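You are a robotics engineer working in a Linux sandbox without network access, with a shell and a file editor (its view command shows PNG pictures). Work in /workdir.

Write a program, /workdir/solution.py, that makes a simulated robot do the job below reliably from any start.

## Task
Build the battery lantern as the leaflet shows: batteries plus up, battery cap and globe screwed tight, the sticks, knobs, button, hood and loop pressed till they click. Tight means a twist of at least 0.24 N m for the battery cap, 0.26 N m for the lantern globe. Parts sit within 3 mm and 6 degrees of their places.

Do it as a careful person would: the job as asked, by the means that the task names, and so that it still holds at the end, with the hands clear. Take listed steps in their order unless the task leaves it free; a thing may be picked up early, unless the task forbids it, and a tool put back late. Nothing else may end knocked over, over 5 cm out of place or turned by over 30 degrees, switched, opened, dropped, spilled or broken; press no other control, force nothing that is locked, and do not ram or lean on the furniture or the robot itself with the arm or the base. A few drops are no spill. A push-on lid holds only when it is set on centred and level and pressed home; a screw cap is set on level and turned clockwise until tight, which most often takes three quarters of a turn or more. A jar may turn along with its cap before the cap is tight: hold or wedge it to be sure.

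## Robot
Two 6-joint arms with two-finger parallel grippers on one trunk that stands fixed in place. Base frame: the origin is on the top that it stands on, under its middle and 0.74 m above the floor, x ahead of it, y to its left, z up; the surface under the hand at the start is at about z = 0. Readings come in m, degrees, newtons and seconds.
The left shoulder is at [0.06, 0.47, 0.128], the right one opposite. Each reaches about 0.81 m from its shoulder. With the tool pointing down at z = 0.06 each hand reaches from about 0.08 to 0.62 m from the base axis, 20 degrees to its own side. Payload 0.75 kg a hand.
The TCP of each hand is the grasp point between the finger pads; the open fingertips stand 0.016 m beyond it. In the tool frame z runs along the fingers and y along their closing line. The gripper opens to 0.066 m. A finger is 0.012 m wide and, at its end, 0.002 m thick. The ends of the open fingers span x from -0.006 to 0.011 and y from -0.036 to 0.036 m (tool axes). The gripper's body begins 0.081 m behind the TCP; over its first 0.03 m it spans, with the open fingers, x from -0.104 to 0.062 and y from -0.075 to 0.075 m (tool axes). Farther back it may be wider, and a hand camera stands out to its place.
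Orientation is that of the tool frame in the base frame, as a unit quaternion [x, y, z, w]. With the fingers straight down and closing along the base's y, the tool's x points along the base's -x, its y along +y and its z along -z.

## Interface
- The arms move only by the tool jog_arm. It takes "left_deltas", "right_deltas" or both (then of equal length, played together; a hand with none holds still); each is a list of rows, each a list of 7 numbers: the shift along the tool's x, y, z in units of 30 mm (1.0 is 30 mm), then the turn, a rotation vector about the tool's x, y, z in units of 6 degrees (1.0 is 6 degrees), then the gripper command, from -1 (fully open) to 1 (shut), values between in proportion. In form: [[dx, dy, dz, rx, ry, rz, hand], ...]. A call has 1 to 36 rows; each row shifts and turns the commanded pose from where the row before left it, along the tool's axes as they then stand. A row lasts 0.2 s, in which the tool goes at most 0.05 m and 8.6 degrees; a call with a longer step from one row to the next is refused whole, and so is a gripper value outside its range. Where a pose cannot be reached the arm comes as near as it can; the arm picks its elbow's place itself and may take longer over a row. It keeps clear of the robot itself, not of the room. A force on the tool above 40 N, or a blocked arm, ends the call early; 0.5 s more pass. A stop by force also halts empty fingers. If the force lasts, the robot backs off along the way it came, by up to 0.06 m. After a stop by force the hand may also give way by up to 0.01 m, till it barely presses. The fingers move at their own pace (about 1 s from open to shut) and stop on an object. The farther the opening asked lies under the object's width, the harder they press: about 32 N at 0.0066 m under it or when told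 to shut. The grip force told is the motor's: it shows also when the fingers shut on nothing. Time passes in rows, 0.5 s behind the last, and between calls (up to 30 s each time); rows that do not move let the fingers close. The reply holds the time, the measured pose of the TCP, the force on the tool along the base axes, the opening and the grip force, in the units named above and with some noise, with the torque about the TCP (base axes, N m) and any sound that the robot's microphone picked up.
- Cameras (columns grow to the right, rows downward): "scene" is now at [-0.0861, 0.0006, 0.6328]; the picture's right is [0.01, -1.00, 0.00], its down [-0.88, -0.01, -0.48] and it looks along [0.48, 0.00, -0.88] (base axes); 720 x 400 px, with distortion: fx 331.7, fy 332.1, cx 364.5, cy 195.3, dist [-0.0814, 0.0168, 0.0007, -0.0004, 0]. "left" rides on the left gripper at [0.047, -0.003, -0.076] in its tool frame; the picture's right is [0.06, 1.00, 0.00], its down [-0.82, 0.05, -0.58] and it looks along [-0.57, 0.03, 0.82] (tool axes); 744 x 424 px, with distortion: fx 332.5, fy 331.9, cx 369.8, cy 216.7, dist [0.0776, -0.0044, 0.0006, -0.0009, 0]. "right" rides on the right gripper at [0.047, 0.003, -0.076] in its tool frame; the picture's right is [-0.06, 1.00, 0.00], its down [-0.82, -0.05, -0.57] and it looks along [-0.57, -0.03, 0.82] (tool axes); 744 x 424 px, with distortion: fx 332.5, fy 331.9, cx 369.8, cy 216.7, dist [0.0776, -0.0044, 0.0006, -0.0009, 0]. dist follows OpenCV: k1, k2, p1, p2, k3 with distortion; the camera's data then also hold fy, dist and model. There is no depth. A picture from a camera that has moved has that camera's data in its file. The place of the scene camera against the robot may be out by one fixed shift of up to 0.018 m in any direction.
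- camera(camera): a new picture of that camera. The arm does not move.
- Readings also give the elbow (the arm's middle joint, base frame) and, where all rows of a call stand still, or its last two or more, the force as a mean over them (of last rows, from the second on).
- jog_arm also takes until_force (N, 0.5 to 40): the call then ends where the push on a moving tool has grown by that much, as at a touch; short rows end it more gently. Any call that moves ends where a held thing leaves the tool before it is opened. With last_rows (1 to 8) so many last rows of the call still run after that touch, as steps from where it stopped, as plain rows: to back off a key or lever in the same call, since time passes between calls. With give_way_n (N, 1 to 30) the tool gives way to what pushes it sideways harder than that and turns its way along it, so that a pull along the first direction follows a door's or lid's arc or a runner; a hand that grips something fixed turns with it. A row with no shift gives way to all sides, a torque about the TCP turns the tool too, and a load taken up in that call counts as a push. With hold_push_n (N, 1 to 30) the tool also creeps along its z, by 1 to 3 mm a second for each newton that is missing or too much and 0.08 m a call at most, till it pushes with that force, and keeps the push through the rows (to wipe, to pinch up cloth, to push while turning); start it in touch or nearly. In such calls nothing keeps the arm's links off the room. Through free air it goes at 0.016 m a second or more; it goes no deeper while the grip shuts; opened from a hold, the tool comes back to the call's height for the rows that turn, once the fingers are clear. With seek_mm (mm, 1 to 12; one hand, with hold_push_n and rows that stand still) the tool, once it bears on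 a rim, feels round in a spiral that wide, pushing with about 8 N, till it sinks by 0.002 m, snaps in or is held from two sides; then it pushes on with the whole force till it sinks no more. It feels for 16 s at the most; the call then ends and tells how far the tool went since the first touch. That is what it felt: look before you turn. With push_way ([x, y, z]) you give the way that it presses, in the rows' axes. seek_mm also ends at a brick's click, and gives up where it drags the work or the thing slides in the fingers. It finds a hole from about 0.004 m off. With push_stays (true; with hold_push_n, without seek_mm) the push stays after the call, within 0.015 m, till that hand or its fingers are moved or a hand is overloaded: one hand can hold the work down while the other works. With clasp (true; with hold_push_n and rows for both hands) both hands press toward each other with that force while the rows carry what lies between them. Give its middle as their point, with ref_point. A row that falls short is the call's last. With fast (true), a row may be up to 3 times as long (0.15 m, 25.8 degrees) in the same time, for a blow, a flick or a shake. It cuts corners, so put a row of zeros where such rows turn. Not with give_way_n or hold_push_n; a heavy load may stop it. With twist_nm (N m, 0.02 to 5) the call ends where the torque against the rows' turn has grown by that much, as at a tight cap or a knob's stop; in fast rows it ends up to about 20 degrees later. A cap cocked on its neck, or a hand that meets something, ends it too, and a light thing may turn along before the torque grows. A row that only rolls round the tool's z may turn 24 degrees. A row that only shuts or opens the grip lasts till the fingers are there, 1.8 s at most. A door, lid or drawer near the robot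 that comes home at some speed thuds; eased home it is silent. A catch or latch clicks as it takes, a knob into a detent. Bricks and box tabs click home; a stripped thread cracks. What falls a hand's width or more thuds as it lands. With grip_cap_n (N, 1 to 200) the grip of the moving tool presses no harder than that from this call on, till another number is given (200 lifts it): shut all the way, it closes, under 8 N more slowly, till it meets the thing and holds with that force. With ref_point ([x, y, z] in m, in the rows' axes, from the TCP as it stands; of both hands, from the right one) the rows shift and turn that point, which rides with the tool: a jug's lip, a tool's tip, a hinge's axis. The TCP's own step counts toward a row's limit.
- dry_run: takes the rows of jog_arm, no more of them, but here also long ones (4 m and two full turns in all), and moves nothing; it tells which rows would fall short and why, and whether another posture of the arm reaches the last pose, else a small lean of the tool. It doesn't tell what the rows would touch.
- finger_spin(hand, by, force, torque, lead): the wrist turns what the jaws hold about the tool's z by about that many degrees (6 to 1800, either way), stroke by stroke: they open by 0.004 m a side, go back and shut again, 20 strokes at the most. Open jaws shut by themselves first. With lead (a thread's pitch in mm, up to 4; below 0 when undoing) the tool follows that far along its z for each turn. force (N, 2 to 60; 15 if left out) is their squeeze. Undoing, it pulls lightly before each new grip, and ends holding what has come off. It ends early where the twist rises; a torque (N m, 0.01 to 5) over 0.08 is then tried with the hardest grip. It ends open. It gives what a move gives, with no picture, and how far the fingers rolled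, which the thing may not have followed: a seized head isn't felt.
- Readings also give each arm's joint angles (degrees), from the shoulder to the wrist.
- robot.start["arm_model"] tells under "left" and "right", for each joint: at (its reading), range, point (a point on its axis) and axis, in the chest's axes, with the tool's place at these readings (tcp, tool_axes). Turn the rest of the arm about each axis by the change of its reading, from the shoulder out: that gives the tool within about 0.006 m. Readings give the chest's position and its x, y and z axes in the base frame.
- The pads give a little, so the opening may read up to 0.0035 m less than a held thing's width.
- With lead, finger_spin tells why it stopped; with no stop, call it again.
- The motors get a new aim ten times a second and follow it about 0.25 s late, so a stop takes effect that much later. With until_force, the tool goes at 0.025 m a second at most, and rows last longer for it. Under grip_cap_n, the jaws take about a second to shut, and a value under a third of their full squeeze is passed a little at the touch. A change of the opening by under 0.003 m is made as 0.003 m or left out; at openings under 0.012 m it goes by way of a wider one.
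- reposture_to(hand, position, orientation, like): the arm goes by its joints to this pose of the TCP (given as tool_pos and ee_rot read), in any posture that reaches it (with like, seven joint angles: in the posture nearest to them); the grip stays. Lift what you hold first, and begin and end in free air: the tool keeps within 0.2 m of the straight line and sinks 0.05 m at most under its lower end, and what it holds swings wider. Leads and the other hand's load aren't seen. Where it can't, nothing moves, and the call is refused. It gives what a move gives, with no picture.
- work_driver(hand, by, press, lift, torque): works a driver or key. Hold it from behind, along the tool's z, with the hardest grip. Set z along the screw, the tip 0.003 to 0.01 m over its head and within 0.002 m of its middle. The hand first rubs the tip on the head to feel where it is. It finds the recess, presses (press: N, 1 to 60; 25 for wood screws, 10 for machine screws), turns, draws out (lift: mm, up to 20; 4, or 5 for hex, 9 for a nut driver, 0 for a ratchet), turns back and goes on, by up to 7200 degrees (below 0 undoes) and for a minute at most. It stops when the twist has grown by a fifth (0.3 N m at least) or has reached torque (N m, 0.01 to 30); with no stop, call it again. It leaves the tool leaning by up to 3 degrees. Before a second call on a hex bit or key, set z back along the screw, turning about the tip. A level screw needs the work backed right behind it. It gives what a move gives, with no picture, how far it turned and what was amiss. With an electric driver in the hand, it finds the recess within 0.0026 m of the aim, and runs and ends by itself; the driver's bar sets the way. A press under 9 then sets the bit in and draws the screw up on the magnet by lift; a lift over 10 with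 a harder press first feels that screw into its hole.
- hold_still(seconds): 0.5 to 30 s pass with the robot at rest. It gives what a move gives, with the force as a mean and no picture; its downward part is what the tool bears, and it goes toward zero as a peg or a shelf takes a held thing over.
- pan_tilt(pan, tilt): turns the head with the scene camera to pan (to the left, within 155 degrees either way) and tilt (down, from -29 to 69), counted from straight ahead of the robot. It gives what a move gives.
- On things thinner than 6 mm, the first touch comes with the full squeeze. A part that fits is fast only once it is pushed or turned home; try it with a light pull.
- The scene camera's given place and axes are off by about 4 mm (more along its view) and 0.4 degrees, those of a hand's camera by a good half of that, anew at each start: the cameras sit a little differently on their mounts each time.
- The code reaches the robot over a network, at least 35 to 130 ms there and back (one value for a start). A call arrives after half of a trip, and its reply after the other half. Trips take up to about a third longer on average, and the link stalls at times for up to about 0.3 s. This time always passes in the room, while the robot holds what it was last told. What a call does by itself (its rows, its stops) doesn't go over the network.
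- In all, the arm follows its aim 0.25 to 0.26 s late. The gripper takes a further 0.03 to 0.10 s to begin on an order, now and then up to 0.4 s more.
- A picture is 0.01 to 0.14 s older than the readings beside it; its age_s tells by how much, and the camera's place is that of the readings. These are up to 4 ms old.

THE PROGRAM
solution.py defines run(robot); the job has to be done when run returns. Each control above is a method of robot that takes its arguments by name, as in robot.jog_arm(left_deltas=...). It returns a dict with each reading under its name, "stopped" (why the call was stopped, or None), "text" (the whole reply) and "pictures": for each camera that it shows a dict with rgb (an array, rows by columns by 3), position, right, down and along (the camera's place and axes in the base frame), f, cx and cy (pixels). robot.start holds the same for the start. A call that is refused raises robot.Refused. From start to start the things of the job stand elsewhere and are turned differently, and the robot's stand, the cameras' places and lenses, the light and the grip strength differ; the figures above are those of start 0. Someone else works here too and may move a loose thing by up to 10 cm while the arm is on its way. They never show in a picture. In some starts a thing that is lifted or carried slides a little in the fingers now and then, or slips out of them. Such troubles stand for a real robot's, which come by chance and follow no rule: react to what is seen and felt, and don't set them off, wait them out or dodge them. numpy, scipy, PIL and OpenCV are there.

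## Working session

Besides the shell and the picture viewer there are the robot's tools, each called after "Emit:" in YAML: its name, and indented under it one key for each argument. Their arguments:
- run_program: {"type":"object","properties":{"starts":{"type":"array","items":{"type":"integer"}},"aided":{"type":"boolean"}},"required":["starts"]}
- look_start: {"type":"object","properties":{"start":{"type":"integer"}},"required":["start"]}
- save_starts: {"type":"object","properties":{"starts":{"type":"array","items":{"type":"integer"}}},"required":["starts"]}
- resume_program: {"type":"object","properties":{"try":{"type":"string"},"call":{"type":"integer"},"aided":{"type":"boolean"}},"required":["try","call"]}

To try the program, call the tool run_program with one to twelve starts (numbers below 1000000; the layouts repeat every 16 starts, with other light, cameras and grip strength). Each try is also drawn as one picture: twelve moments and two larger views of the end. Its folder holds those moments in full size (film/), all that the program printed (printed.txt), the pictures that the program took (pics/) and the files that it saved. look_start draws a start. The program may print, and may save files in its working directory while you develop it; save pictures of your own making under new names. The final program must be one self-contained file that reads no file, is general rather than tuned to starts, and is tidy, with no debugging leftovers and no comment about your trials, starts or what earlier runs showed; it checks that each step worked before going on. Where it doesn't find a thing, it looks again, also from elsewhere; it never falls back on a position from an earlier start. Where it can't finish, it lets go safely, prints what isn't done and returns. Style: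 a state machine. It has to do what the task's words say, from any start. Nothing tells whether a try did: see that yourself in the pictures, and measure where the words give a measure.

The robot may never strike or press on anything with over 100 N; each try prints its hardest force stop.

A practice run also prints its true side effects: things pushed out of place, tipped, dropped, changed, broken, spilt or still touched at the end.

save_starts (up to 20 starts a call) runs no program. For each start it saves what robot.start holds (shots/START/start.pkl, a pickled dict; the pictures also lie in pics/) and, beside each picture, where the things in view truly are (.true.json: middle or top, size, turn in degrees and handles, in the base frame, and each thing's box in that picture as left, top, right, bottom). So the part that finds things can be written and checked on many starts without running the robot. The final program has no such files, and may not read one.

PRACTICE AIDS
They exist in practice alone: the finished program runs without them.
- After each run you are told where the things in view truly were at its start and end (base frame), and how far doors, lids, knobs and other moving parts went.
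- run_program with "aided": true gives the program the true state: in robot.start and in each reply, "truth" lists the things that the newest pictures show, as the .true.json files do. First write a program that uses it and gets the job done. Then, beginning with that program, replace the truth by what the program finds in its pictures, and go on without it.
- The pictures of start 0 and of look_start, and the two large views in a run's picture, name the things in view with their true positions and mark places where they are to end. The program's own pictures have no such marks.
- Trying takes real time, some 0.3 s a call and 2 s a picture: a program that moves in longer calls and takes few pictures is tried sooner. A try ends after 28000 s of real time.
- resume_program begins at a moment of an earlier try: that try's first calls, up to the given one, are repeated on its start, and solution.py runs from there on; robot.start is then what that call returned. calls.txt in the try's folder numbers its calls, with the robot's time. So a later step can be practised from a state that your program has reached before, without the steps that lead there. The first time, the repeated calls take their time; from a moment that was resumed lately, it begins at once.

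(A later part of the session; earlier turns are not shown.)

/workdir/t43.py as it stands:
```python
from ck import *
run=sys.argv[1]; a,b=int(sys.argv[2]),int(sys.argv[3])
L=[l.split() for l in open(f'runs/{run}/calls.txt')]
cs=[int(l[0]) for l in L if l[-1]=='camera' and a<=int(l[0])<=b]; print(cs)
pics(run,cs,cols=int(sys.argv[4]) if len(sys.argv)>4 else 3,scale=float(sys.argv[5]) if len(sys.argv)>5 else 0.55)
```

View /workdir/tmp/m.png

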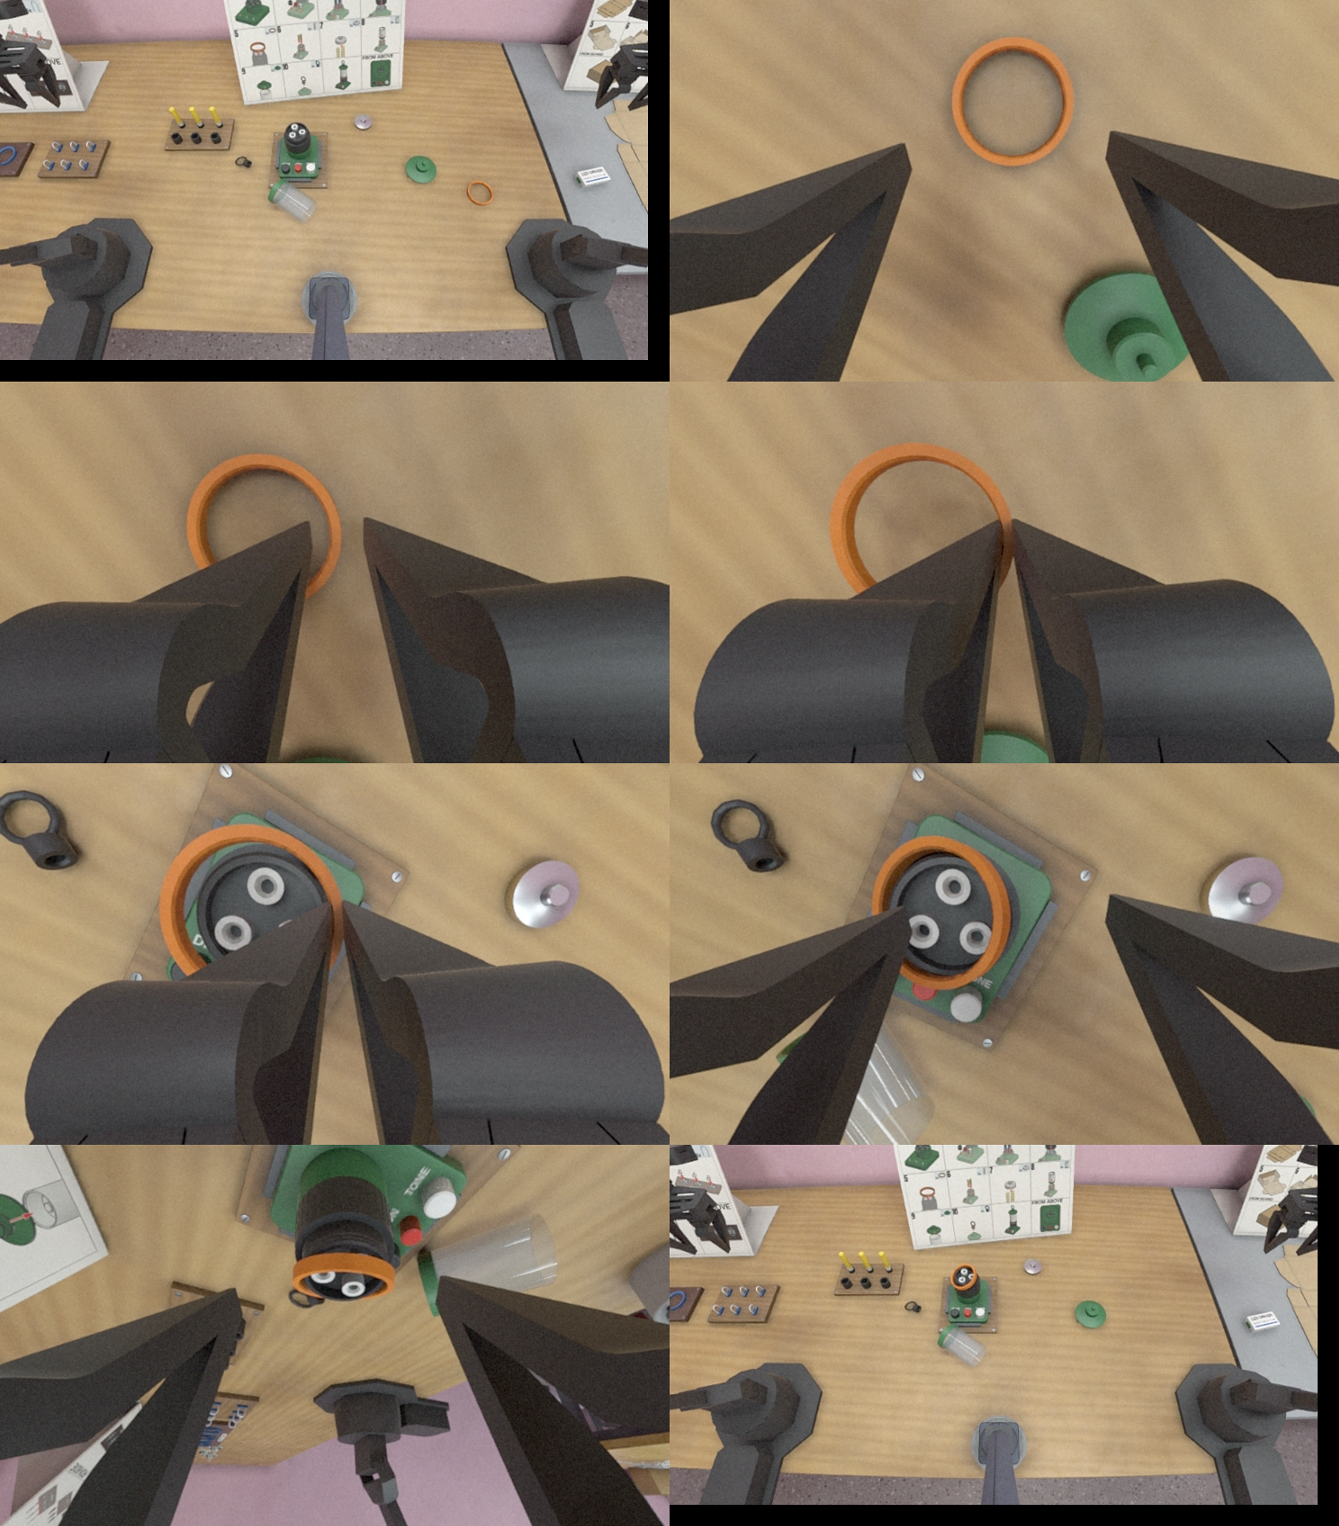

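```bash
cd /workdir && for r in runs/042_* runs/031_*; do awk -v R=${r: -2} '/ hook seal/{p=1} /record seal|survey seal/{p=0} p&&/hooked/{h=$0} p&&/levelled/{printf "%s %s %s\n", R, h, $0} p&&/measured|poked|Setback/{print "      " $0}' $r/log.txt; done | cut -c1-170; sed -n 1,120p src/a_geo.py
```

```text
64    hooked [-1.3 -0.7 12.1  0.2  0.2 -0.1] [ 2.4 -0.1  1.8]    levelled [-0.3 -1.4 13.4 -1.8 -3.3  0.1] [0.1 2.2 0. ]
         measured 0.8 140 [-0.6  0.2  7.3  5.8  8.7 -0.1]
         measured 0.74 155 [-0.5  0.1  7.1  5.5  8.  -0.1]
         poked [ 1.   1.3 -0.1  0.2 -0.1  0.1]
         measured 0.83 119 [-0.4  0.1  0.7  0.2  0.3 -0.1]
65    hooked [ 0.   1.4 14.2  0.4 -0.   0. ] [ 1.2 -0.8  2. ]    levelled [ 0.1  0.5 14.7 -1.1 -3.6  0.1] [ 0.3  1.6 -1.6]
         measured 0.81 115 [-0.4 -0.3  0.5  0.5  0.1 -0. ]
66    hooked [-0.7  1.8 14.6  0.4 -0.5  0.3] [-2.5  0.2  6.1]    levelled [-0.7  4.1 16.4  4.   1.2  0.2] [0.7 1.6 2.4]
         measured 0.3 141 [-0.5  0.6 10.8 -0.2 -1.2  0.6]
         measured 0.17 162 [ 0.2  0.4 12.6  1.  -0.7  0.3]
      !! Setback in examine: the seal ring is not in its seat
67    hooked [-1.3  1.2 12.9  0.4  0.1  0.1] [1.3 0.6 1.7]    levelled [ 0.9  1.9 17.  -1.  -3.8 -0.1] [0.6 1.9 0. ]
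         measured 0.8 129 [ -0.   -0.2   7.6 -12.2   5.8  -0.1]
         measured 0.75 139 [  0.1  -0.1   7.5 -11.8   5.7  -0.2]
         poked [ 1.1  1.  -0.1  0.5 -0.2 -0.1]
         measured 0.73 120 [-0.2 -0.5  0.5  0.6  0.2  0. ]
68    hooked [ 1.7  0.2 11.1 -0.3  0.1 -0. ] [-1.6  0.   1.4]    levelled [ 1.1 -0.6 14.6 -2.4  3.5  0.3] [-1.3  0.7  1. ]
         measured 0.81 114 [-0.5  0.3  0.6  0.4 -0.3 -0. ]
69    hooked [-0.6 -0.4  8.8 -0.3  0.3  0. ] [2.3 2.7 5.6]    levelled [ 0.   0.5 11.2  2.8 -1.9  0.1] [ 0.4  1.2 -0.5]
         measured 0.61 129 [-0.2 -0.2  4.3 -1.5  1.8 -0.6]
         measured 0.82 146 [ 0.1 -0.7  6.1 -6.7  3.2 -0.1]
         poked [ 0.4  1.   0.7  0.5 -0.2  0. ]
         measured 0.8 113 [-0.2 -0.3  0.2  0.9 -0.2  0.1]
70    hooked [-0.8  0.8 11.3  0.1  0.1 -0. ] [ 1.6 -0.4  0.7]    levelled [ 1.2  0.4 14.1 -2.3 -3.3  0. ] [-0.1 -0.3  0.9]
         measured 0.86 133 [-0.5 -0.3  8.   2.6 14.1 -0.1]
         measured 0.86 146 [-0.5 -0.7  8.3  2.6 13.8 -0.2]
         poked [ 0.7  0.8  0.6  0.4 -0.3  0.1]
         measured 0.74 122 [-0.7 -0.1  0.9  0.1  0.  -0. ]
71    hooked [-1.8 -0.3  9.9 -0.3  0.6 -0.3] [ 1.2 -0.4  1.2]    levelled [-0.5 -0.7 11.5 -2.1 -2.7 -0.3] [-0.2  0.6  0.6]
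         measured 0.83 116 [-0.5  0.4  0.9  0.3  0.7 -0.1]
72    hooked [-1.6 -0.4  8.4 -0.2  0.4 -0.1] [2.1 1.5 1.4]    levelled [ 0.2  1.5  9.8  1.2 -3.6 -0.1] [0.8 1.9 2. ]
         measured 0.83 114 [-0.1 -0.2  0.6  0.2  0.1  0.1]
74    hooked [-0.9  0.7  9.6  0.1 -0.  -0.1] [1.7 0.4 1.4]    levelled [ 0.9  0.9 12.2 -1.5 -3.7  0.2] [0.3 2.8 2. ]
         measured 0.82 112 [-0.6  0.1  0.4  0.2 -0.3  0.1]
75    hooked [-0.6  0.8  9.9  0.4  0.1  0.2] [0.5 0.  0.9]    levelled [ 0.4 -0.  11.8 -1.8 -3.1  0.1] [-0.5 -0.1 -1.1]
         measured 0.75 115 [-0.6  0.2  0.8  0.2  0.4 -0.1]
48    hooked [-1.1  0.8  9.   0.2 -0.   0.1] [ 1.8 -0.5  2.9]    levelled [ 0.3  1.3 10.2 -1.5 -3.7 -0.1] [0.1 0.9 4.8]
         measured 0.81 111 [-0.2 -0.5  0.5  0.4  0.  -0. ]
49    hooked [-1.3  0.6 12.5  0.4  0.2  0. ] [1.6 0.4 2.3]    levelled [-1.   0.2 14.7 -0.8 -3.5 -0. ] [ 0.1  0.5 -0.7]
         measured 0.81 114 [ 0.1 -0.2  0.4 -0.1  0.6 -0.2]
51    hooked [-0.8  1.5 11.6  0.5  0.1  0. ] [1.7 1.1 1.4]    levelled [ 0.4  0.7 12.5 -1.6 -3.3  0.2] [-1.4  0.2 -0.8]
         measured 0.82 111 [-0.6 -0.1  0.5  0.3 -0.1  0.1]
52    hooked [ 1.2  0.3 11.9 -0.  -0.3 -0. ] [-1.9 -0.4  2.3]    levelled [-0.5 -0.9 14.  -2.   3.   0.3] [ 0.3 -0.1 -0.3]
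         measured 0.9 133 [-0.2  0.5  7.9 12.3 -4.   0.1]
         measured 0.81 145 [-0.4  0.5  8.2 12.  -3.9  0.1]
         poked [ 0.3 -0.2  0.3 -0.2 -0.   0. ]
         measured 0.78 122 [-0.3  0.8  1.   0.   0.3  0. ]
54    hooked [-0.3  0.8 11.8  0.3 -0.1  0.1] [2.1 0.6 1. ]    levelled [-0.1 -0.4 12.7 -2.2 -3.2  0.3] [0.8 1.2 0.6]
         measured 0.84 110 [-0.5  0.3  0.4  0.2 -0.7  0.2]
56    hooked [-0.6  0.1  8.6  0.   0.4 -0. ] [1.7 1.9 5.2]    levelled [-0.2 -0.3 10.2 -0.7 -3.2  0.2] [-1.  -0.5 -0.3]
         measured 0.83 111 [ 0.2 -0.1  0.3  0.1  0.2 -0.1]
58    hooked [-0.7  0.9 13.3  0.4  0.3 -0.1] [ 1.4 -0.3  1.7]    levelled [-0.4 -0.5 12.7 -1.7 -3.   0.3] [ 0.4  1.9 -0.5]
         measured 0.8 115 [-0.   0.4  0.6  0.4  0.6 -0.2]
59    hooked [-0.5  0.3 11.2  0.3  0.3 -0. ] [ 1.5 -2.1  2.2]    levelled [ 0.5 -1.6 13.1 -2.4 -2.6  0.1] [-0.4  0.1 -1. ]
         measured 0.76 134 [-0.6 -0.1  8.   2.  10.5 -0. ]
         measured 0.78 151 [-0.5 -0.3  8.   2.2 10.4 -0.1]
         poked [ 0.2  0.7  0.5  0.2 -0.1  0.1]
         measured 0.82 112 [-0.5 -0.3  0.6 -0.2  0.4 -0. ]
60    hooked [-0.7  0.8 10.8  0.2  0.3 -0.1] [ 1.8 -1.5  0. ]    levelled [ 0.4  0.1 12.7 -1.7 -2.9  0.1] [ 0.3 -0.5 -1.6]
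         measured 0.86 133 [-0.5  0.1  7.9  1.6 10.3 -0.1]
         measured 0.92 156 [-0.5 -0.2  8.2  1.5 10.3 -0.2]
         poked [ 0.1  1.2 -0.1  0.2  0.   0. ]
         measured 0.8 119 [-0.5  0.   0.5  0.5 -0.7  0.3]
61    hooked [ 1.   0.2 12.4 -0.1 -0.4  0. ] [-1.9 -0.8  0.4]    levelled [-0.8 -0.5 13.8 -2.1  3.1 -0.1] [-0.3  0.7 -1.4]
         measured 0.83 141 [ -0.2   0.3   9.3   7.8 -12.    0.1]
         measured 0.83 162 [ -0.4   0.3   9.4   7.9 -12.2   0.1]
         poked [-0.4 -0.3  0.5 -0.2 -0.  -0.1]
         measured 0.75 119 [0.1 0.7 0.7 0.5 0.6 0.2]
63    hooked [-1.2  0.3 12.1  0.3  0.2 -0.1] [1.8 1.2 2.1]    levelled [-0.5 -0.1 12.5 -1.5 -3.3 -0. ] [1.9 2.8 0.7]
         measured 0.81 114 [ 0.3  0.1  0.7  0.4 -0.1  0. ]
"""Builds the battery lantern with two arms, as a state machine.

Each arm first calibrates itself on its own fingers and on the lantern's foot. The head camera finds the parts, the hand
cameras fit edge models to them, and every part is then taken, aligned, pushed or screwed home, and checked.
Shapes are written in millimetres; everything else is in metres and radians unless a name says otherwise.
"""
import re

import cv2
import numpy as np
from scipy.ndimage import gaussian_filter1d
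from scipy.optimize import least_squares
from scipy.spatial import ConvexHull
from scipy.spatial.transform import Rotation

MM = 0.001
DEG = np.pi / 180
UP = np.array([0.0, 0.0, 1.0])


# ---------------------------------------------------------------- poses

def turn(vector):
    return cv2.Rodrigues(np.array(vector, float))[0]


def turn_of(matrix):
    return Rotation.from_matrix(matrix).as_rotvec()


def pose(rotation=None, position=(0, 0, 0)):
    result = np.eye(4)
    if rotation is not None:
        result[:3, :3] = rotation
    result[:3, 3] = position
    return result


def inverse(frame):
    return pose(frame[:3, :3].T, -frame[:3, :3].T @ frame[:3, 3])


def apply(frame, points):
    return np.asarray(points) @ frame[:3, :3].T + frame[:3, 3]


def shifted(frame, shift):
    return pose(frame[:3, :3], frame[:3, 3] + shift)


def nudged(frame, change):
    """The frame shifted by change[:3] and turned about its own origin by change[3:], in the parent's axes."""
    return pose(turn(change[3:6]) @ frame[:3, :3], frame[:3, 3] + change[:3])


def change_between(frame, origin):
    return np.r_[frame[:3, 3] - origin[:3, 3], turn_of(frame[:3, :3] @ origin[:3, :3].T)]


def unit(vectors):
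    return vectors / np.maximum(np.linalg.norm(vectors, axis=-1, keepdims=True), 1e-12)


def swing(source, target):
    """The shortest rotation that takes one direction to another."""
    axis = np.cross(source, target)
    return turn(unit(axis) * np.arctan2(np.linalg.norm(axis), np.dot(source, target)))


def follower(old, new):
    """The motion that takes one frame's origin and z axis to another's, without turning about that axis."""
    return pose(swing(old[:3, 2], new[:3, 2]), new[:3, 3]) @ pose(None, -old[:3, 3])


def spins(count):
    """Frames turned about z in even steps."""
    return np.array([pose(turn(UP * 2 * np.pi * index / count)) for index in range(count)])


def heading(vector):
    return np.arctan2(vector[1], vector[0])


def spread(shift_mm, turn_deg):
    """The covariance of a pose from its standard deviations."""
    return np.diag(np.r_[np.ones(3) * shift_mm * MM, np.ones(3) * turn_deg * DEG] ** 2)


# ---------------------------------------------------------------- pictures and edge models

class View:
    """A picture with its camera; screens are solids that may hide things in it."""

    def __init__(self, picture):
        left, _, right = np.linalg.svd(np.array([picture["right"], picture["down"], picture["along"]]).T)
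        self.frame = pose(left @ right, picture["position"])
        self.focal = np.array([picture["f"], picture.get("fy", picture["f"])])
        self.centre = np.array([picture["cx"], picture["cy"]])
        self.distortion = np.array(picture.get("dist", np.zeros(5)), float)
        self.image = np.asarray(picture["rgb"], np.float32)
        self.height, self.width = self.image.shape[:2]
        self.screens = []

    @property
    def eye(self):
        return self.frame[:3, 3]

    def project(self, points):
        local = (points - self.eye) @ self.frame[:3, :3]
        depth = np.maximum(local[..., 2], 1e-3)
        x, y = np.clip(local[..., 0] / depth, -2, 2), np.clip(local[..., 1] / depth, -2, 2)
        k1, k2, p1, p2, k3 = self.distortion
        square = x * x + y * y
        gain = 1 + square * (k1 + square * (k2 + square * k3))
        return np.stack([x * gain + 2 * p1 * x * y + p2 * (square + 2 * x * x),
                         y * gain + p1 * (square + 2 * y * y) + 2 * p2 * x * y], -1) * self.focal + self.centre

    def rays(self, pixels):
        matrix = np.array([[self.focal[0], 0, self.centre[0]], [0, self.focal[1], self.centre[1]], [0, 0, 1]])
        flat = cv2.undistortPointsIter(np.array(pixels, float).reshape(-1, 1, 2), matrix, self.distortion,
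```

```bash
cd /workdir && awk '/^2[4-9][0-9] t=/{p=1} p' runs/042_start73/log.txt | grep -v "      v " | cut -c1-200; python t43.py 042_start73 305 326 2 0.9; echo; awk '/^28[0-9] t=/{p=1} /^300 t=/{p=0} p' runs/042_start66/log.txt | cut -c1-200 | head -30
```

```text
249 t=400 cpu=76 release battery
251 t=403 cpu=76 examine battery
   [pic 253 ]
   seat 0.7 294 [ 1.2 -0.1 -0.4 -0.3  0.1 -0.1] [0.09 0.06 0.16]
   measured 0.56 81 [-0.1  0.5  4.1  0.3 -1.6  0.4]
   [pic 256 ]
   seat 0.84 316 [ 1.2  0.2 -0.3 -0.2  0.1 -0.2] [0.12 0.08 0.18]
   measured 0.76 61 [-0.4 -0.   2.4  0.5 -1.4  0.2]
256 t=407 cpu=77 record battery
256 t=407 cpu=77 choose battery
256 t=407 cpu=77 survey battery
258 t=410 cpu=78 inspect battery
   [pic 261 ]
   confirm 0.89 86 -0.0072
261 t=420 cpu=84 plan battery
   plan left pitch -65.0 cost 15.69 at [0.36 0.1  0.  ] True [0.12 0.06 0.  ]
262 t=420 cpu=87 take battery
   [pic 266 ]
   hover 0.0312 86 [-0.   0.3  0.  -0.  -0.   0.9] [333.13 100.92   4.75]
!! Setback in take: the battery is no longer there
266 t=429 cpu=88 recover battery
268 t=433 cpu=88 survey battery
270 t=438 cpu=90 inspect battery
   [pic 273 ]
   confirm 0.91 86 -0.0102
   other 0.88 86 -0.0156
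   other 0.88 86 -0.0156
273 t=450 cpu=101 plan battery
   >> 274 dry_run left hand would fall short: row 7, 8, 9, 10 (row 7: the arm would meet the other arm; short by 0.036 m and 8.0 degrees; no clear posture reaches the last pose from here; it does with
   >> 275 dry_run left hand would fall short: row 6, 7, 8 (row 6: the arm would meet the other arm; short by 0.074 m and 4.0 degrees; no clear posture reaches the last pose from here; it does with the
   plan right pitch 100.0 cost 28.63 at [0.4  0.01 0.  ] True [ 0.09 -0.06  0.01]
276 t=450 cpu=105 take battery
   [pic 280 ]
   hover 0.74 98 [-0.5 -0.   0.5 -0.   0.3 -0.3] [372.42   8.15   5.62]
   at grasp [-0.6  0.7  0.8 -0.  -0.1  0. ] [-0.18  1.49 -1.45 -0.61  1.05  0.08]
   width 0.0128
289 t=477 cpu=105 review battery
   [pic 290 ]
   held 0.85 78 [-0.6 -0.  -0.4 -0.   0.4  0. ] 0.0128
290 t=477 cpu=105 put_down battery
   laying 0 0 3.0 0.0
   >> 292 jog_arm stopped in row 9 (right hand): the held thing left the tool; the commanded pose is now the measured one
!! Setback in put_down: stopped in row 9 (right hand): the held thing left the tool; the commanded pose is now the measured one
292 t=481 cpu=106 recover battery
294 t=484 cpu=106 survey battery
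296 t=490 cpu=108 inspect battery
   [pic 299 ]
   confirm 0.64 98 -0.006
   other 0.54 98 0.0086
   other 0.71 98 -0.0087
299 t=499 cpu=120 plan battery
   plan right pitch 60.0 cost 13.08 at [ 0.3  -0.14  0.  ] True None
300 t=499 cpu=124 take battery
   [pic 303 ]
   hover 0.5 96 [-4.2 -6.5  2.9  0.  -0.5  5.8] [ 272.02 -144.09    7.87]
   at grasp [-0.2  0.2 -0.9 -0.1 -0.1 -0.2] [-0.01  0.37 -0.09  0.19 -0.04  0.02]
   width 0.0128
310 t=525 cpu=125 review battery
   [pic 311 ]
   held 0.52 71 [-0.8  0.9 -3.   2.9 -4.2 -2.7] 0.0128
311 t=525 cpu=125 aim battery
   >> 312 jog_arm stopped in row 5 (right hand): the held thing left the tool; the commanded pose is now the measured one
!! Setback in aim: stopped in row 5 (right hand): the held thing left the tool; the commanded pose is now the measured one
312 t=530 cpu=128 recover battery
314 t=534 cpu=128 survey battery
316 t=540 cpu=131 inspect battery
   [pic 319 ]
   confirm 0.78 86 -0.0062
   other 0.6 86 -0.0045
   other 0.6 86 -0.0043
319 t=552 cpu=143 plan battery
!! Setback in plan: no way to take the battery
319 t=552 cpu=146 recover battery
321 t=566 cpu=146 survey battery
323 t=570 cpu=147 inspect battery
   [pic 326 ]
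   confirm 0.76 86 -0.0114
   other 0.69 86 -0.0099
   other 0.61 86 -0.0053
326 t=579 cpu=159 plan battery
!! Setback in plan: no way to take the battery
326 t=579 cpu=163 recover battery
[311, 316, 319, 323, 326]

281 t=438 cpu=77 examine battery
   [pic 283 ]
   seat 0.74 488 [ 0.1 -0.7 -0.2 -0.4 -0.   0.4] [0.08 0.1  0.13]
   measured 0.67 59 [ 0.3  0.7  2.1 -1.1 -0.3  0.1]
283 t=440 cpu=77 record battery
283 t=440 cpu=77 choose battery
283 t=440 cpu=77 survey battery
285 t=445 cpu=78 inspect battery
   [pic 288 ]
   confirm 0.46 75 -0.0008
   other 0.45 96 -0.0013
   other 0.38 65 -0.0055
288 t=452 cpu=89 plan battery
!! Setback in plan: no way to take the battery
288 t=452 cpu=92 recover battery
290 t=466 cpu=92 survey battery
292 t=469 cpu=93 inspect battery
   [pic 295 ]
   confirm 0.33 98 0.0002
   other 0.34 98 -0.0015
   other 0.3 73 -0.0004
   rebased [ 0.36  0.47  0.29 -2.58 -0.37  2.1 ]
   [pic 298 ]
   confirm 0.37 98 0.0042
   other 0.36 98 0.0014
   other 0.34 98 0.002
   not there battery [0.35 0.81 0.01] 0.5
298 t=490 cpu=113 survey battery
```

View /workdir/tmp/m.png

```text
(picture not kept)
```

```bash
cd /workdir && cat src/e_space.py src/h_scene.py
```

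```text
# ---------------------------------------------------------------- free space

class Block:
    """An obstacle: a box with rounded upright edges, or a cylinder."""

    def __init__(self, frame, radius, low, high, half=(0, 0)):
        self.back, self.radius, self.low, self.high, self.half = inverse(frame), radius, low, high, np.array(half)

    def distance(self, points):
        local = apply(self.back, points)
        beyond = np.maximum(abs(local[..., :2]) - self.half, 0)
        flat = np.hypot(beyond[..., 0], beyond[..., 1]) - self.radius
        tall = np.maximum(self.low - local[..., 2], local[..., 2] - self.high)
        return np.where((flat > 0) & (tall > 0), np.hypot(flat, tall), np.maximum(flat, tall))


def carried(tools, points):
    """Points of the tool's frame for an array of tool frames."""
    return points @ np.swapaxes(tools[..., :3, :3], -1, -2) + tools[..., None, :3, 3]


def clearance(points, blocks, far=0.04):
    """The distance from each point of some clouds to the nearest block, up to `far`."""
    middles = points.mean(1)
    extents = np.linalg.norm(points - middles[:, None], axis=2).max(1)
    least = np.full(points.shape[:2], far)
    for block in blocks:
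        near = np.flatnonzero(block.distance(middles) < extents + far)
        if len(near):
            least[near] = np.minimum(least[near], block.distance(points[near]))
    return least


def comfortable(arm, joints):
    """Which postures are well within the joints' ranges and away from the stretched elbow and the straight wrist."""
    low, high = arm.chain.limits.T + np.array([[8], [-8]]) * DEG
    low[[2, 3, 4]], high[3] = (arm.chain.crook + 22 * DEG, -130 * DEG, 14 * DEG), 130 * DEG
    return ((joints > low) & (joints < high)).all(-1)


def gaps(arm, joints, points, blocks):
    """The clearance of each of the hand's points, and of the forearm, from blocks and table, for an array of postures."""
    elbow, wrist, tools = arm.chain.links(joints)
    forearm = wrist[:, None] + np.linspace(0, 0.6, 4)[:, None] * (elbow - wrist)[:, None]
    skin = carried(tools, points)
    return np.c_[np.minimum(clearance(skin, blocks), skin[..., 2]), clearance(forearm, blocks, 0.08) - 0.04]


def room(arm, joints, points, blocks):
    return gaps(arm, joints, points, blocks).min(1)


def strain(arm, joints, points, blocks):
    """How awkward each posture is, by its reach, its twist and its nearness to obstacles; infinite where it is impossible."""
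    costs = np.full(len(joints), np.inf)
    able = np.flatnonzero(comfortable(arm, joints))
    if len(able):
        joints = joints[able]
        wanted = np.r_[np.interp(-points[:, 2], [-0.01, 0.07], [0.008, 0.025]), [0.03] * 4]
        share = gaps(arm, joints, points, blocks) / wanted
        costs[able] = (4 * np.sort(np.maximum(1 - share, 0) ** 2)[:, -12:].mean(1) + 4 * np.maximum(1 - share.min(1), 0) ** 2
                       + 0.1 * joints[:, 5] ** 2 + (np.maximum(60 * DEG - joints[:, 2], 0) / (25 * DEG)) ** 2)
        costs[able[share.min(1) < 0.12]] = np.inf
    return costs


def raised(arm, joints, height, reach=np.inf):
    """The posture with the tool at least at a height, and the wrist drawn in to a reach or as far as that height takes."""
    tool = arm.chain.forward(joints)
    tool[2, 3] = max(tool[2, 3], height)
    wrist = tool[:3, 3] - arm.chain.hand * tool[:3, 2] - arm.chain.shoulder
    radius, most = np.linalg.norm(wrist[:2]), min(reach, np.sqrt(max(0.575 ** 2 - wrist[2] ** 2, 0.05)))
    tool[:2, 3] += wrist[:2] / radius * (np.clip(radius, 0.22, most) - radius)
    return arm.chain.backward(tool)


def detours(arm, start, goal):
    """Lists of postures between two others, the low and short ones first."""
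    yield []
    levels = arm.chain.forward(np.array([start, goal]))[:, 2, 3]
    for height in (0.06, 0.09, 0.12, 0.15, 0.19, 0.23, 0.29):
        first, last = ([raised(arm, joints, level) for level in (low + 0.035, height) if low < level <= height]
                       for joints, low in zip((start, goal), levels))
        yield first + last[::-1]
        for reach in (0.38, 0.27) if abs(goal - start)[0] > 0.25 else ():
            yield first + [raised(arm, joints, height, reach) for joints in (start, goal)] + last[::-1]


def route(arm, goal, points, blocks, margin=0.022):
    """Joint angles that lead to the goal by the roomiest way found, or None if there is no clear way.

    Where an end has little room, the way may rise from it, but it has to gain room as it goes aside or turns.
    """
    start, chance = arm.joints, np.random.default_rng(0)
    ends = room(arm, np.array([start, goal]), points, blocks) - 2 * MM

    def judged(vias):
        """How far a way falls short of the room that is wanted, and of the room that is needed; and the way."""
        corners = [start, *vias, goal]
        if vias and not comfortable(arm, np.array(vias)).all():
            return np.inf, np.inf, vias
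        dense = np.vstack([np.linspace(a, b, int(abs(b - a) @ [30, 30, 20, 12, 12, 6]) + 2) for a, b in zip(corners, corners[1:])])
        tools = arm.chain.forward(dense)
        changes = tools[:, None] - tools[[0, -1]]
        aside = np.linalg.norm(changes[..., :2, 3], axis=2) + 0.03 * np.linalg.norm(changes[..., :3, :3], axis=(2, 3))
        wanted, spare = (ends + 0.3 * aside).min(1), room(arm, dense, points, blocks)
        return (np.minimum(wanted, margin) - spare).max(), (np.minimum(wanted - 4 * MM, 0.4 * margin) - spare).max(), vias

    best = np.inf, np.inf, []
    for vias in detours(arm, start, goal):
        if best[0] > 1 * MM:
            best = min(best, judged(vias), key=lambda way: way[0] + 0.5 * MM * len(way[2]))
    for _ in range(400):
        if best[0] > 4 * MM:
            corners = [start, *best[2], goal]
            index, new = chance.integers(1, len(corners)), chance.random() < 0.3
            if new or index == len(corners) - 1:
                corners.insert(index, corners[index - 1] + chance.random() * (corners[index] - corners[index - 1]))
            corners[index] = corners[index] + chance.normal(0, [1, 1, 1, 1, 1, 2]) * chance.choice([0.03, 0.1, 0.3])
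            best = min(best, judged(corners[1:-1]), key=lambda way: way[0] + 1 * MM * len(way[2]))
    if best[0] > 0.004: note("route short", best[0], best[1])
    return best[2] + [goal] if best[1] < 0 else None


def efforts(arm, tools, opening, blocks, lift, slant=0.06):
    """How awkward each of an array of tool frames is, if it is also to be left straight upward and the fingers close level."""
    above = tools.copy()
    above[..., 2, 3] += lift
    tilts = np.arccos(np.clip(-tools[..., 2, 2], -1, 1))
    points = hand_points(opening)
    able = (tilts < 82 * DEG) & (abs(tools[..., 2, 1]) < slant)
    able[able] = (tools[able][:, 2, :3] @ points.T).min(1) + tools[able][:, 2, 3] > 0
    able[able] = comfortable(arm, arm.joints_for(above[able]))
    costs = np.full(tilts.shape, np.inf)
    stretch = np.maximum(50 * DEG - arm.joints_for(above[able])[:, 2], 0) / (8 * DEG)
    costs[able] = strain(arm, arm.joints_for(tools[able]), points, blocks) + stretch ** 2 + (tilts[able] / (25 * DEG)) ** 2
    return costs

# ---------------------------------------------------------------- the table

def rod(start, end, radius):
    return Shape().tube(0, radius / MM, 0, np.linalg.norm(end - start) / MM).placed(pose(swing(UP, unit(end - start)), start))


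def body_screens(arms, looking=None):
    """The solids of the robot that may hide the table; of the arm that looks, only its base."""
    screens = rod(0 * UP, 0.02 * UP, 0.064) + rod(0 * UP, MAST_TOP, 0.036)
    for arm in arms:
        floor = arm.chain.shoulder * [1, 1, 0]
        screens += rod(floor - 0.01 * UP, floor + 0.015 * UP, 0.112) + rod(floor, floor + 0.17 * UP, 0.08)
        screens += rod(floor + [0, 0, 0.03], floor + [-0.22, 0, 0.03], 0.075)
        if arm is not looking:
            elbow, wrist, tool = arm.chain.links(arm.joints)
            screens += rod(arm.chain.shoulder, elbow, 0.06) + rod(elbow, wrist, 0.06)
            screens += Shape().hull(hand_points(0.066) / MM, -10).placed(tool)
    return screens


MAST_TOP = np.array([-0.2, 0, 0.5])
NEST_BOARD = (np.array([0.0, 0]), (0.075, 0.065), 0.006)
FOOT_TOP = (np.array([0.0, 0]), (0.052, 0.04), 0.0193)
RACK_BOARD = (np.array([-0.022, 0]), (0.046, 0.08), 0.01)


class Table:
    """What is known of the things on the table. The frames of fitted parts are relative to the foot."""

    def __init__(self, arms):
        self.arms = arms
        self.foot = self.rack = None
        self.leaflets, self.clutter = [], []
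        self.loose, self.fitted, self.phantoms = [], [], []

    def nearest_arm(self, point):
        return min(self.arms, key=lambda arm: np.linalg.norm(arm.chain.shoulder - point))

    def has(self, kind):
        return [part for part in self.fitted if part.kind is kind]

    def frame_of(self, kind):
        return self.foot if kind is FOOT else self.foot @ self.has(kind)[-1].frame

    def lantern_shape(self, origin):
        """The lantern as far as it is built, in the axes of a frame."""
        foot = inverse(origin) @ self.foot
        shape = Shape().join(foot_shape(bare=not self.has(CAP)), foot)
        for part in self.fitted:
            shape.join(part.kind.shape, foot @ part.frame, edges=part.kind is not BATTERY or not self.has(CAP))
        return shape

    def shift(self, shift):
        """Moves all that the head has seen, once the place of its camera is better known."""
        self.foot, self.rack = (frame if frame is None else shifted(frame, shift) for frame in (self.foot, self.rack))
        self.leaflets = [(shifted(frame, shift), half) for frame, half in self.leaflets]
        self.clutter = [(middle + shift, radius) for middle, radius in self.clutter]
        for part in self.loose:
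            part.frame = shifted(part.frame, shift)

    def boards(self):
        """Frame, half size and height of the boards that things can stand on."""
        return [(frame @ pose(None, [*middle, 0]), half, height)
                for frame, (middle, half, height) in ((self.foot, NEST_BOARD), (self.foot, FOOT_TOP), (self.rack, RACK_BOARD)) if frame is not None]

    def floor(self, point):
        return max([0] + [height for frame, half, height in self.boards() if (abs(apply(inverse(frame), point)[:2]) < half).all()])

    def blocks(self, but=None):
        neck = self.foot @ pose(None, [*NECK * MM, 0])
        blocks = [Block(self.foot, 0.011, 0, 0.0195, (0.045, 0.033)), Block(neck, 0.029, 0, 0.042), Block(neck, 0.025, 0, 0.054),
                  Block(np.eye(4), 0.06, 0, 0.03), Block(pose(swing(UP, unit(MAST_TOP))), 0.04, 0, 0.7)]
        blocks += [Block(frame, 0, 0, height, half) for frame, half, height in self.boards()]
        blocks += [Block(frame @ pose(turn([0, lean, 0]), [behind, 0, 0]), 0, 0, 0.305, (0.03, half + 0.004))
                   for frame, half in self.leaflets for behind, lean in ((0.025, 0.3), (0.17, -0.3))]
        blocks += [Block(pose(None, [0.6, side, 0]), 0, 0, 0.3, (0.25, 0.27)) for side in (-1, 1)]
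        blocks += [Block(pose(None, middle), radius, 0, 0.036) for middle, radius in self.clutter]
        if self.rack is not None:
            blocks += [Block(self.rack @ pose(None, [*np.array(at) * MM, 0]), radius, 0, height)
                       for places, radius, height in ((HOLDERS, 0.009, 0.02), (WELLS, 0.011, 0.032)) for at in places]
        for arm in self.arms:
            base = pose(None, arm.chain.shoulder * [1, 1, 0])
            blocks += [Block(base, 0.08, 0, 0.17), Block(base, 0.105, 0, 0.012)]
        for kind, frame in [(part.kind, self.foot @ part.frame) for part in self.fitted] + [(part.kind, part.frame) for part in self.loose if part is not but]:
            blocks += [Block(frame, *section) for section in kind.profile]
        return blocks

    def screens(self):
        """The solids of the leaflets and the lantern."""
        screens = []
        for frame, half in self.leaflets:
            screens += Shape().hull([np.add(corner, [0, y, 0]) / MM for corner in (0, LEAFLET_TOP, [0.19, 0, 0]) for y in (-half, half)], -4).placed(frame)
        for part in self.fitted:
            for radius, low, high in part.kind.profile / MM:
                screens += Shape().tube(0, radius, low, high, skin=-4).placed(self.foot @ part.frame)
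        return screens

    def chart(self, view, looking=None, with_foot=False, **window):
        """A view's chart without the robot and the fixed things."""
        chart = Chart(view, view.screens + body_screens(self.arms, looking) + self.screens(), **window)
        chart.blank(FOOT.sketch[with_foot:], self.foot, 0 if with_foot else 3)
        if self.rack is not None:
            chart.blank(RACK.sketch[len(HOLDERS):], self.rack)
        return chart

    def find_leaflets(self, view):
        """Finds the leaflets; one that stands to a side is taken to go on where it is out of view."""
        self.leaflets = []
        for frame, half in Chart(view, [], half=(0.5, 1.2), steepness=0.3).leaflets():
            more = np.sign(frame[1, 3]) * (abs(frame[1, 3]) > 0.4) * 0.2
            self.leaflets.append((frame @ pose(None, [0, more, 0]), half + abs(more)))

    def furnish(self, view):
        """Finds the leaflets, the rack and the sticks in it."""
        self.find_leaflets(view)
        chart = self.chart(view)
        for rack in chart.candidates(RACK)[:1]:
            if rack.score > 0.45:
                self.rack = rack.frame
                self.loose = [Part(STICK, rack.frame @ pose(None, np.array([*at, 11]) * MM)) for at in HOLDERS]

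    def lacking(self, kind):
        return kind.count - sum(part.kind is kind for part in self.loose + self.fitted)

    def groundings(self, kind, frame, eye):
        """A frame on the table moved along the line of sight onto each board that it may stand on, the highest first."""
        middle = apply(frame, kind.middle)
        way = (eye - middle) / (eye[2] - middle[2])
        heights = sorted((height for _, _, height in self.boards() if self.floor(middle + way * height) >= height), reverse=True)
        return [shifted(frame, way * height) for height in heights + [0] if self.floor(middle + way * height) <= height] or [frame]

    def grounded(self, part, eye):
        part.frame = self.groundings(part.kind, part.frame, eye)[0]
        return part

    def track(self, chart, slack, but=None):
        """Follows the known parts in a chart and blanks them; returns those that should show and do not."""
        gone = []
        for part in sorted(self.loose, key=lambda part: (-part.middle[2], -part.kind.radius)):
            if part is not but:
                seen = chart.match(part.kind, part.frame, 0.014)
                if seen.score > 0.5 and np.linalg.norm(seen.middle - part.middle) > slack:
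                    part.frame = seen.frame
                if seen.score < 0.3 and part.plain and chart.shows(part) > 0.8:
                    gone.append(part)
                else:
                    chart.blank(part.kind.sketch, seen.frame if seen.score > 0.3 else part.frame)
        return gone

    def discover(self, chart, phantoms, weakest):
        """Adds the parts that are lacking and show in a chart: the plain ones first, and the large before the small."""
        for least in (0.62, weakest):
            for kind in KINDS:
                for part in chart.candidates(kind, self.lacking(kind)) if self.lacking(kind) > 0 else []:
                    if self.lacking(kind) > 0 and min(part.score, chart.match(kind, part.frame, 0.004).score) > least and not self.haunted(part, phantoms):
                        chart.blank(kind.sketch, part.frame)
                        self.loose.append(self.grounded(part, chart.eye))

    def survey(self, view):
        """Brings everything up to date from the head's view."""
        chart = self.chart(view)
        chart.crop()
        gone = self.track(chart, 0.009)
        self.loose = [part for part in self.loose if part not in gone]
        self.discover(chart, self.phantoms, 0.4)
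        self.clutter = [(middle, radius) for middle, radius in chart.spots()
                        if all(np.linalg.norm((part.middle - middle)[:2]) > radius + part.kind.radius + 0.015 for part in self.loose)]

    @staticmethod
    def haunted(part, phantoms):
        """How many times a part like this one was wrongly believed to be there."""
        return sum(other.kind is part.kind and np.linalg.norm(other.middle - part.middle) < 0.025 for other in phantoms)

    def reject(self, part):
        """Forgets a part that a close look did not find; its troubles count how often that happened there."""
        self.loose.remove(part)
        part.troubles = 1 + self.haunted(part, self.phantoms)
        self.phantoms.append(part)

    def solids(self, but=None):
        return [solid for part in self.loose if part is not but for solid in part.kind.shape.placed(part.frame)]

    def any_rest(self, kind, point, view):
        """The best fit of a part that shows near a point, in whichever way it may rest or lean there."""
        reach = int(view.focal[0] * (0.3 * kind.radius + 0.3 * kind.height) / np.linalg.norm(point - view.eye)) + 6
        fits = []
        for rest, _ in kind.rests:
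            spot = point + (view.eye - point) * (apply(rest, kind.middle)[2] - point[2]) / (view.eye[2] - point[2])
            for frame in pose(None, spot * [1, 1, 0]) @ kind.placings(rest):
                for frame in self.groundings(kind, frame, view.eye):
                    fits.append(Fit(kind.shape, view, frame, resting_spread(Part(kind, frame), 8), search=reach, scales=(5, 4, 3, 2, 1.5, 1, 1)))
        fits = sorted(fits, key=lambda fit: -fit.merit)[:3]
        fits = [Fit(kind.shape, view, fit.frame, resting_spread(Part(kind, fit.frame), 3)) for fit in fits]
        leaning = [Fit(kind.shape, view, fit.frame, spread(4, 10), scales=(6, 5, 4, 3, 2, 1.5, 1, 1)) for fit in fits]
        return max(fits + leaning, key=lambda fit: fit.merit - 0.1 * (fit in leaning))

    def hunt(self, kind, view, arm, spot):
        """Adds a part of the kind if its edges show in a hand's view, however it has fallen, on the table or on the foot."""
        chart = self.chart(view, arm, with_foot=True, middle=spot, half=(0.2, 0.2))
        self.track(chart, np.inf)
        view.screens = view.screens + self.solids() + self.lantern_shape(np.eye(4)).solids
        points = [chart.place(cell, 0.01) for cell in chart.seeds(kind, 3)] + [middle + 0.02 * UP for middle, _ in chart.spots()][:4]
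        for fit in sorted((self.any_rest(kind, point, view) for point in points), key=lambda fit: -fit.merit):
            part = Part(kind, fit.frame)
            note("hunt", fit.quality, fit.count, part.middle, fit.frame[2, 2])
            if fit.merit > kind.sharpness + 0.08 and not self.haunted(part, self.phantoms):
                self.loose.append(part)
                return

    def confirm(self, part, view, arm, fallen):
        """Sets a part's frame by its edges in a hand's view; tells whether it is there."""
        kind, chart = part.kind, self.chart(view, arm, middle=part.middle, half=(0.24, 0.24))
        self.track(chart, 0, part)
        view.screens = view.screens + self.solids(part)
        twins = [other.middle for other in self.loose if other.kind is kind and other is not part]
        guesses = [(part, 8, 25)] + [(self.grounded(seen, view.eye), 3, 0) for seen in chart.candidates(kind)[:2]
                                     if seen.score > 0.34 and all(np.linalg.norm(seen.middle - middle) > 0.02 for middle in twins)]
        best = max((Fit(kind.shape, view, guess.frame @ pose(turn(UP * roll * DEG)), resting_spread(guess, across), search=reach)
                    for guess, across, reach in guesses for roll in ((0, 16, -16) if kind is LOOP else (0,))), key=lambda fit: fit.quality)
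        note("confirm", best.quality, best.count, best.frame[2, 2])
        if fallen or best.quality < kind.sharpness + 0.07:
            for guess, _, _ in guesses[:2]:
                other = self.any_rest(kind, guess.middle, view)
                note("other", other.quality, other.count, other.frame[2, 2])
                best = other if other.merit > max(best.merit, kind.sharpness) + 0.08 else best
        if best.quality > kind.sharpness:
            part.frame = right_way_round(kind, best.frame, view)
        return best.quality > kind.sharpness


def goldenness(view, frame):
    """How yellow a picture is where a lying battery's plus end would be."""
    axis = apply(frame, np.linspace(0.038, 0.047, 8)[:, None] * UP)
    aside = unit(np.cross(view.eye - axis[0], frame[:3, 2]))
    skin = axis[:, None] + np.linspace(-3, 3, 5)[:, None] * MM * aside + 6 * MM * np.cross(frame[:3, 2], aside)
    return np.median(np.log(view.colours(view.project(skin.reshape(-1, 3))) + 12) @ [-1, 2, -1])


def right_way_round(kind, frame, view):
    """A part's frame, turned end for end if a battery's golden end, a knob's hole or the reflector's stub shows that it must be."""
    facing = unit(view.eye - frame[:3, 3]) @ frame[:3, 2]
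    reverse = frame @ pose(turn([np.pi, 0, 0]), UP * (0.036 if kind is BATTERY else kind.profile[0, 2]))
    if kind is BATTERY and abs(frame[2, 2]) < 0.7 and abs(facing) < 0.7 and goldenness(view, reverse) > goldenness(view, frame):
        return Fit(kind.shape, view, reverse, resting_spread(Part(kind, reverse), 3)).frame
    if kind in KNOBS and abs(facing) > 0.6 or kind is REFLECTOR and abs(facing) > 0.4:
        top_seen, bottom_seen = (frame, reverse) if facing > 0 else (reverse, frame)
        mark = Fit(REFLECTOR_STUB if kind is REFLECTOR else KNOB_HOLE, view, top_seen, spread(0.4, 0.5), scales=(1.5, 1, 1))
        note("mark", mark.quality, mark.count, facing)
        if mark.count > 12:
            return top_seen if (mark.quality > 0.48) == (kind is REFLECTOR) else bottom_seen
    return frame


def resting_spread(part, across):
    """How far a part may be from where it is thought to rest."""
    return spread([across, across, 1.5], [4, 4, 10] if part.kind is LOOP else [1, 1, 10] if part.lying else [0.4, 0.4, 20])


def grip_spread(tool, frame, slide, tip):
    """How far a part may have slid, tipped and rolled between the pads."""
    pads, closing, axis = apply(tool, PAD), tool[:3, 1], frame[:3, 2]
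    changes = [np.r_[way * size * MM, 0, 0, 0] for way, size in zip(tool[:3, :3].T, (slide, 0.3, slide / 2))]
    changes += [np.r_[np.cross(way, frame[:3, 3] - point), way] * angle * DEG
                for way, point, angle in ((closing, pads, tip), (axis, frame[:3, 3], 10), (np.cross(closing, axis), pads, 0.7))]
    return np.transpose(changes) @ changes
```

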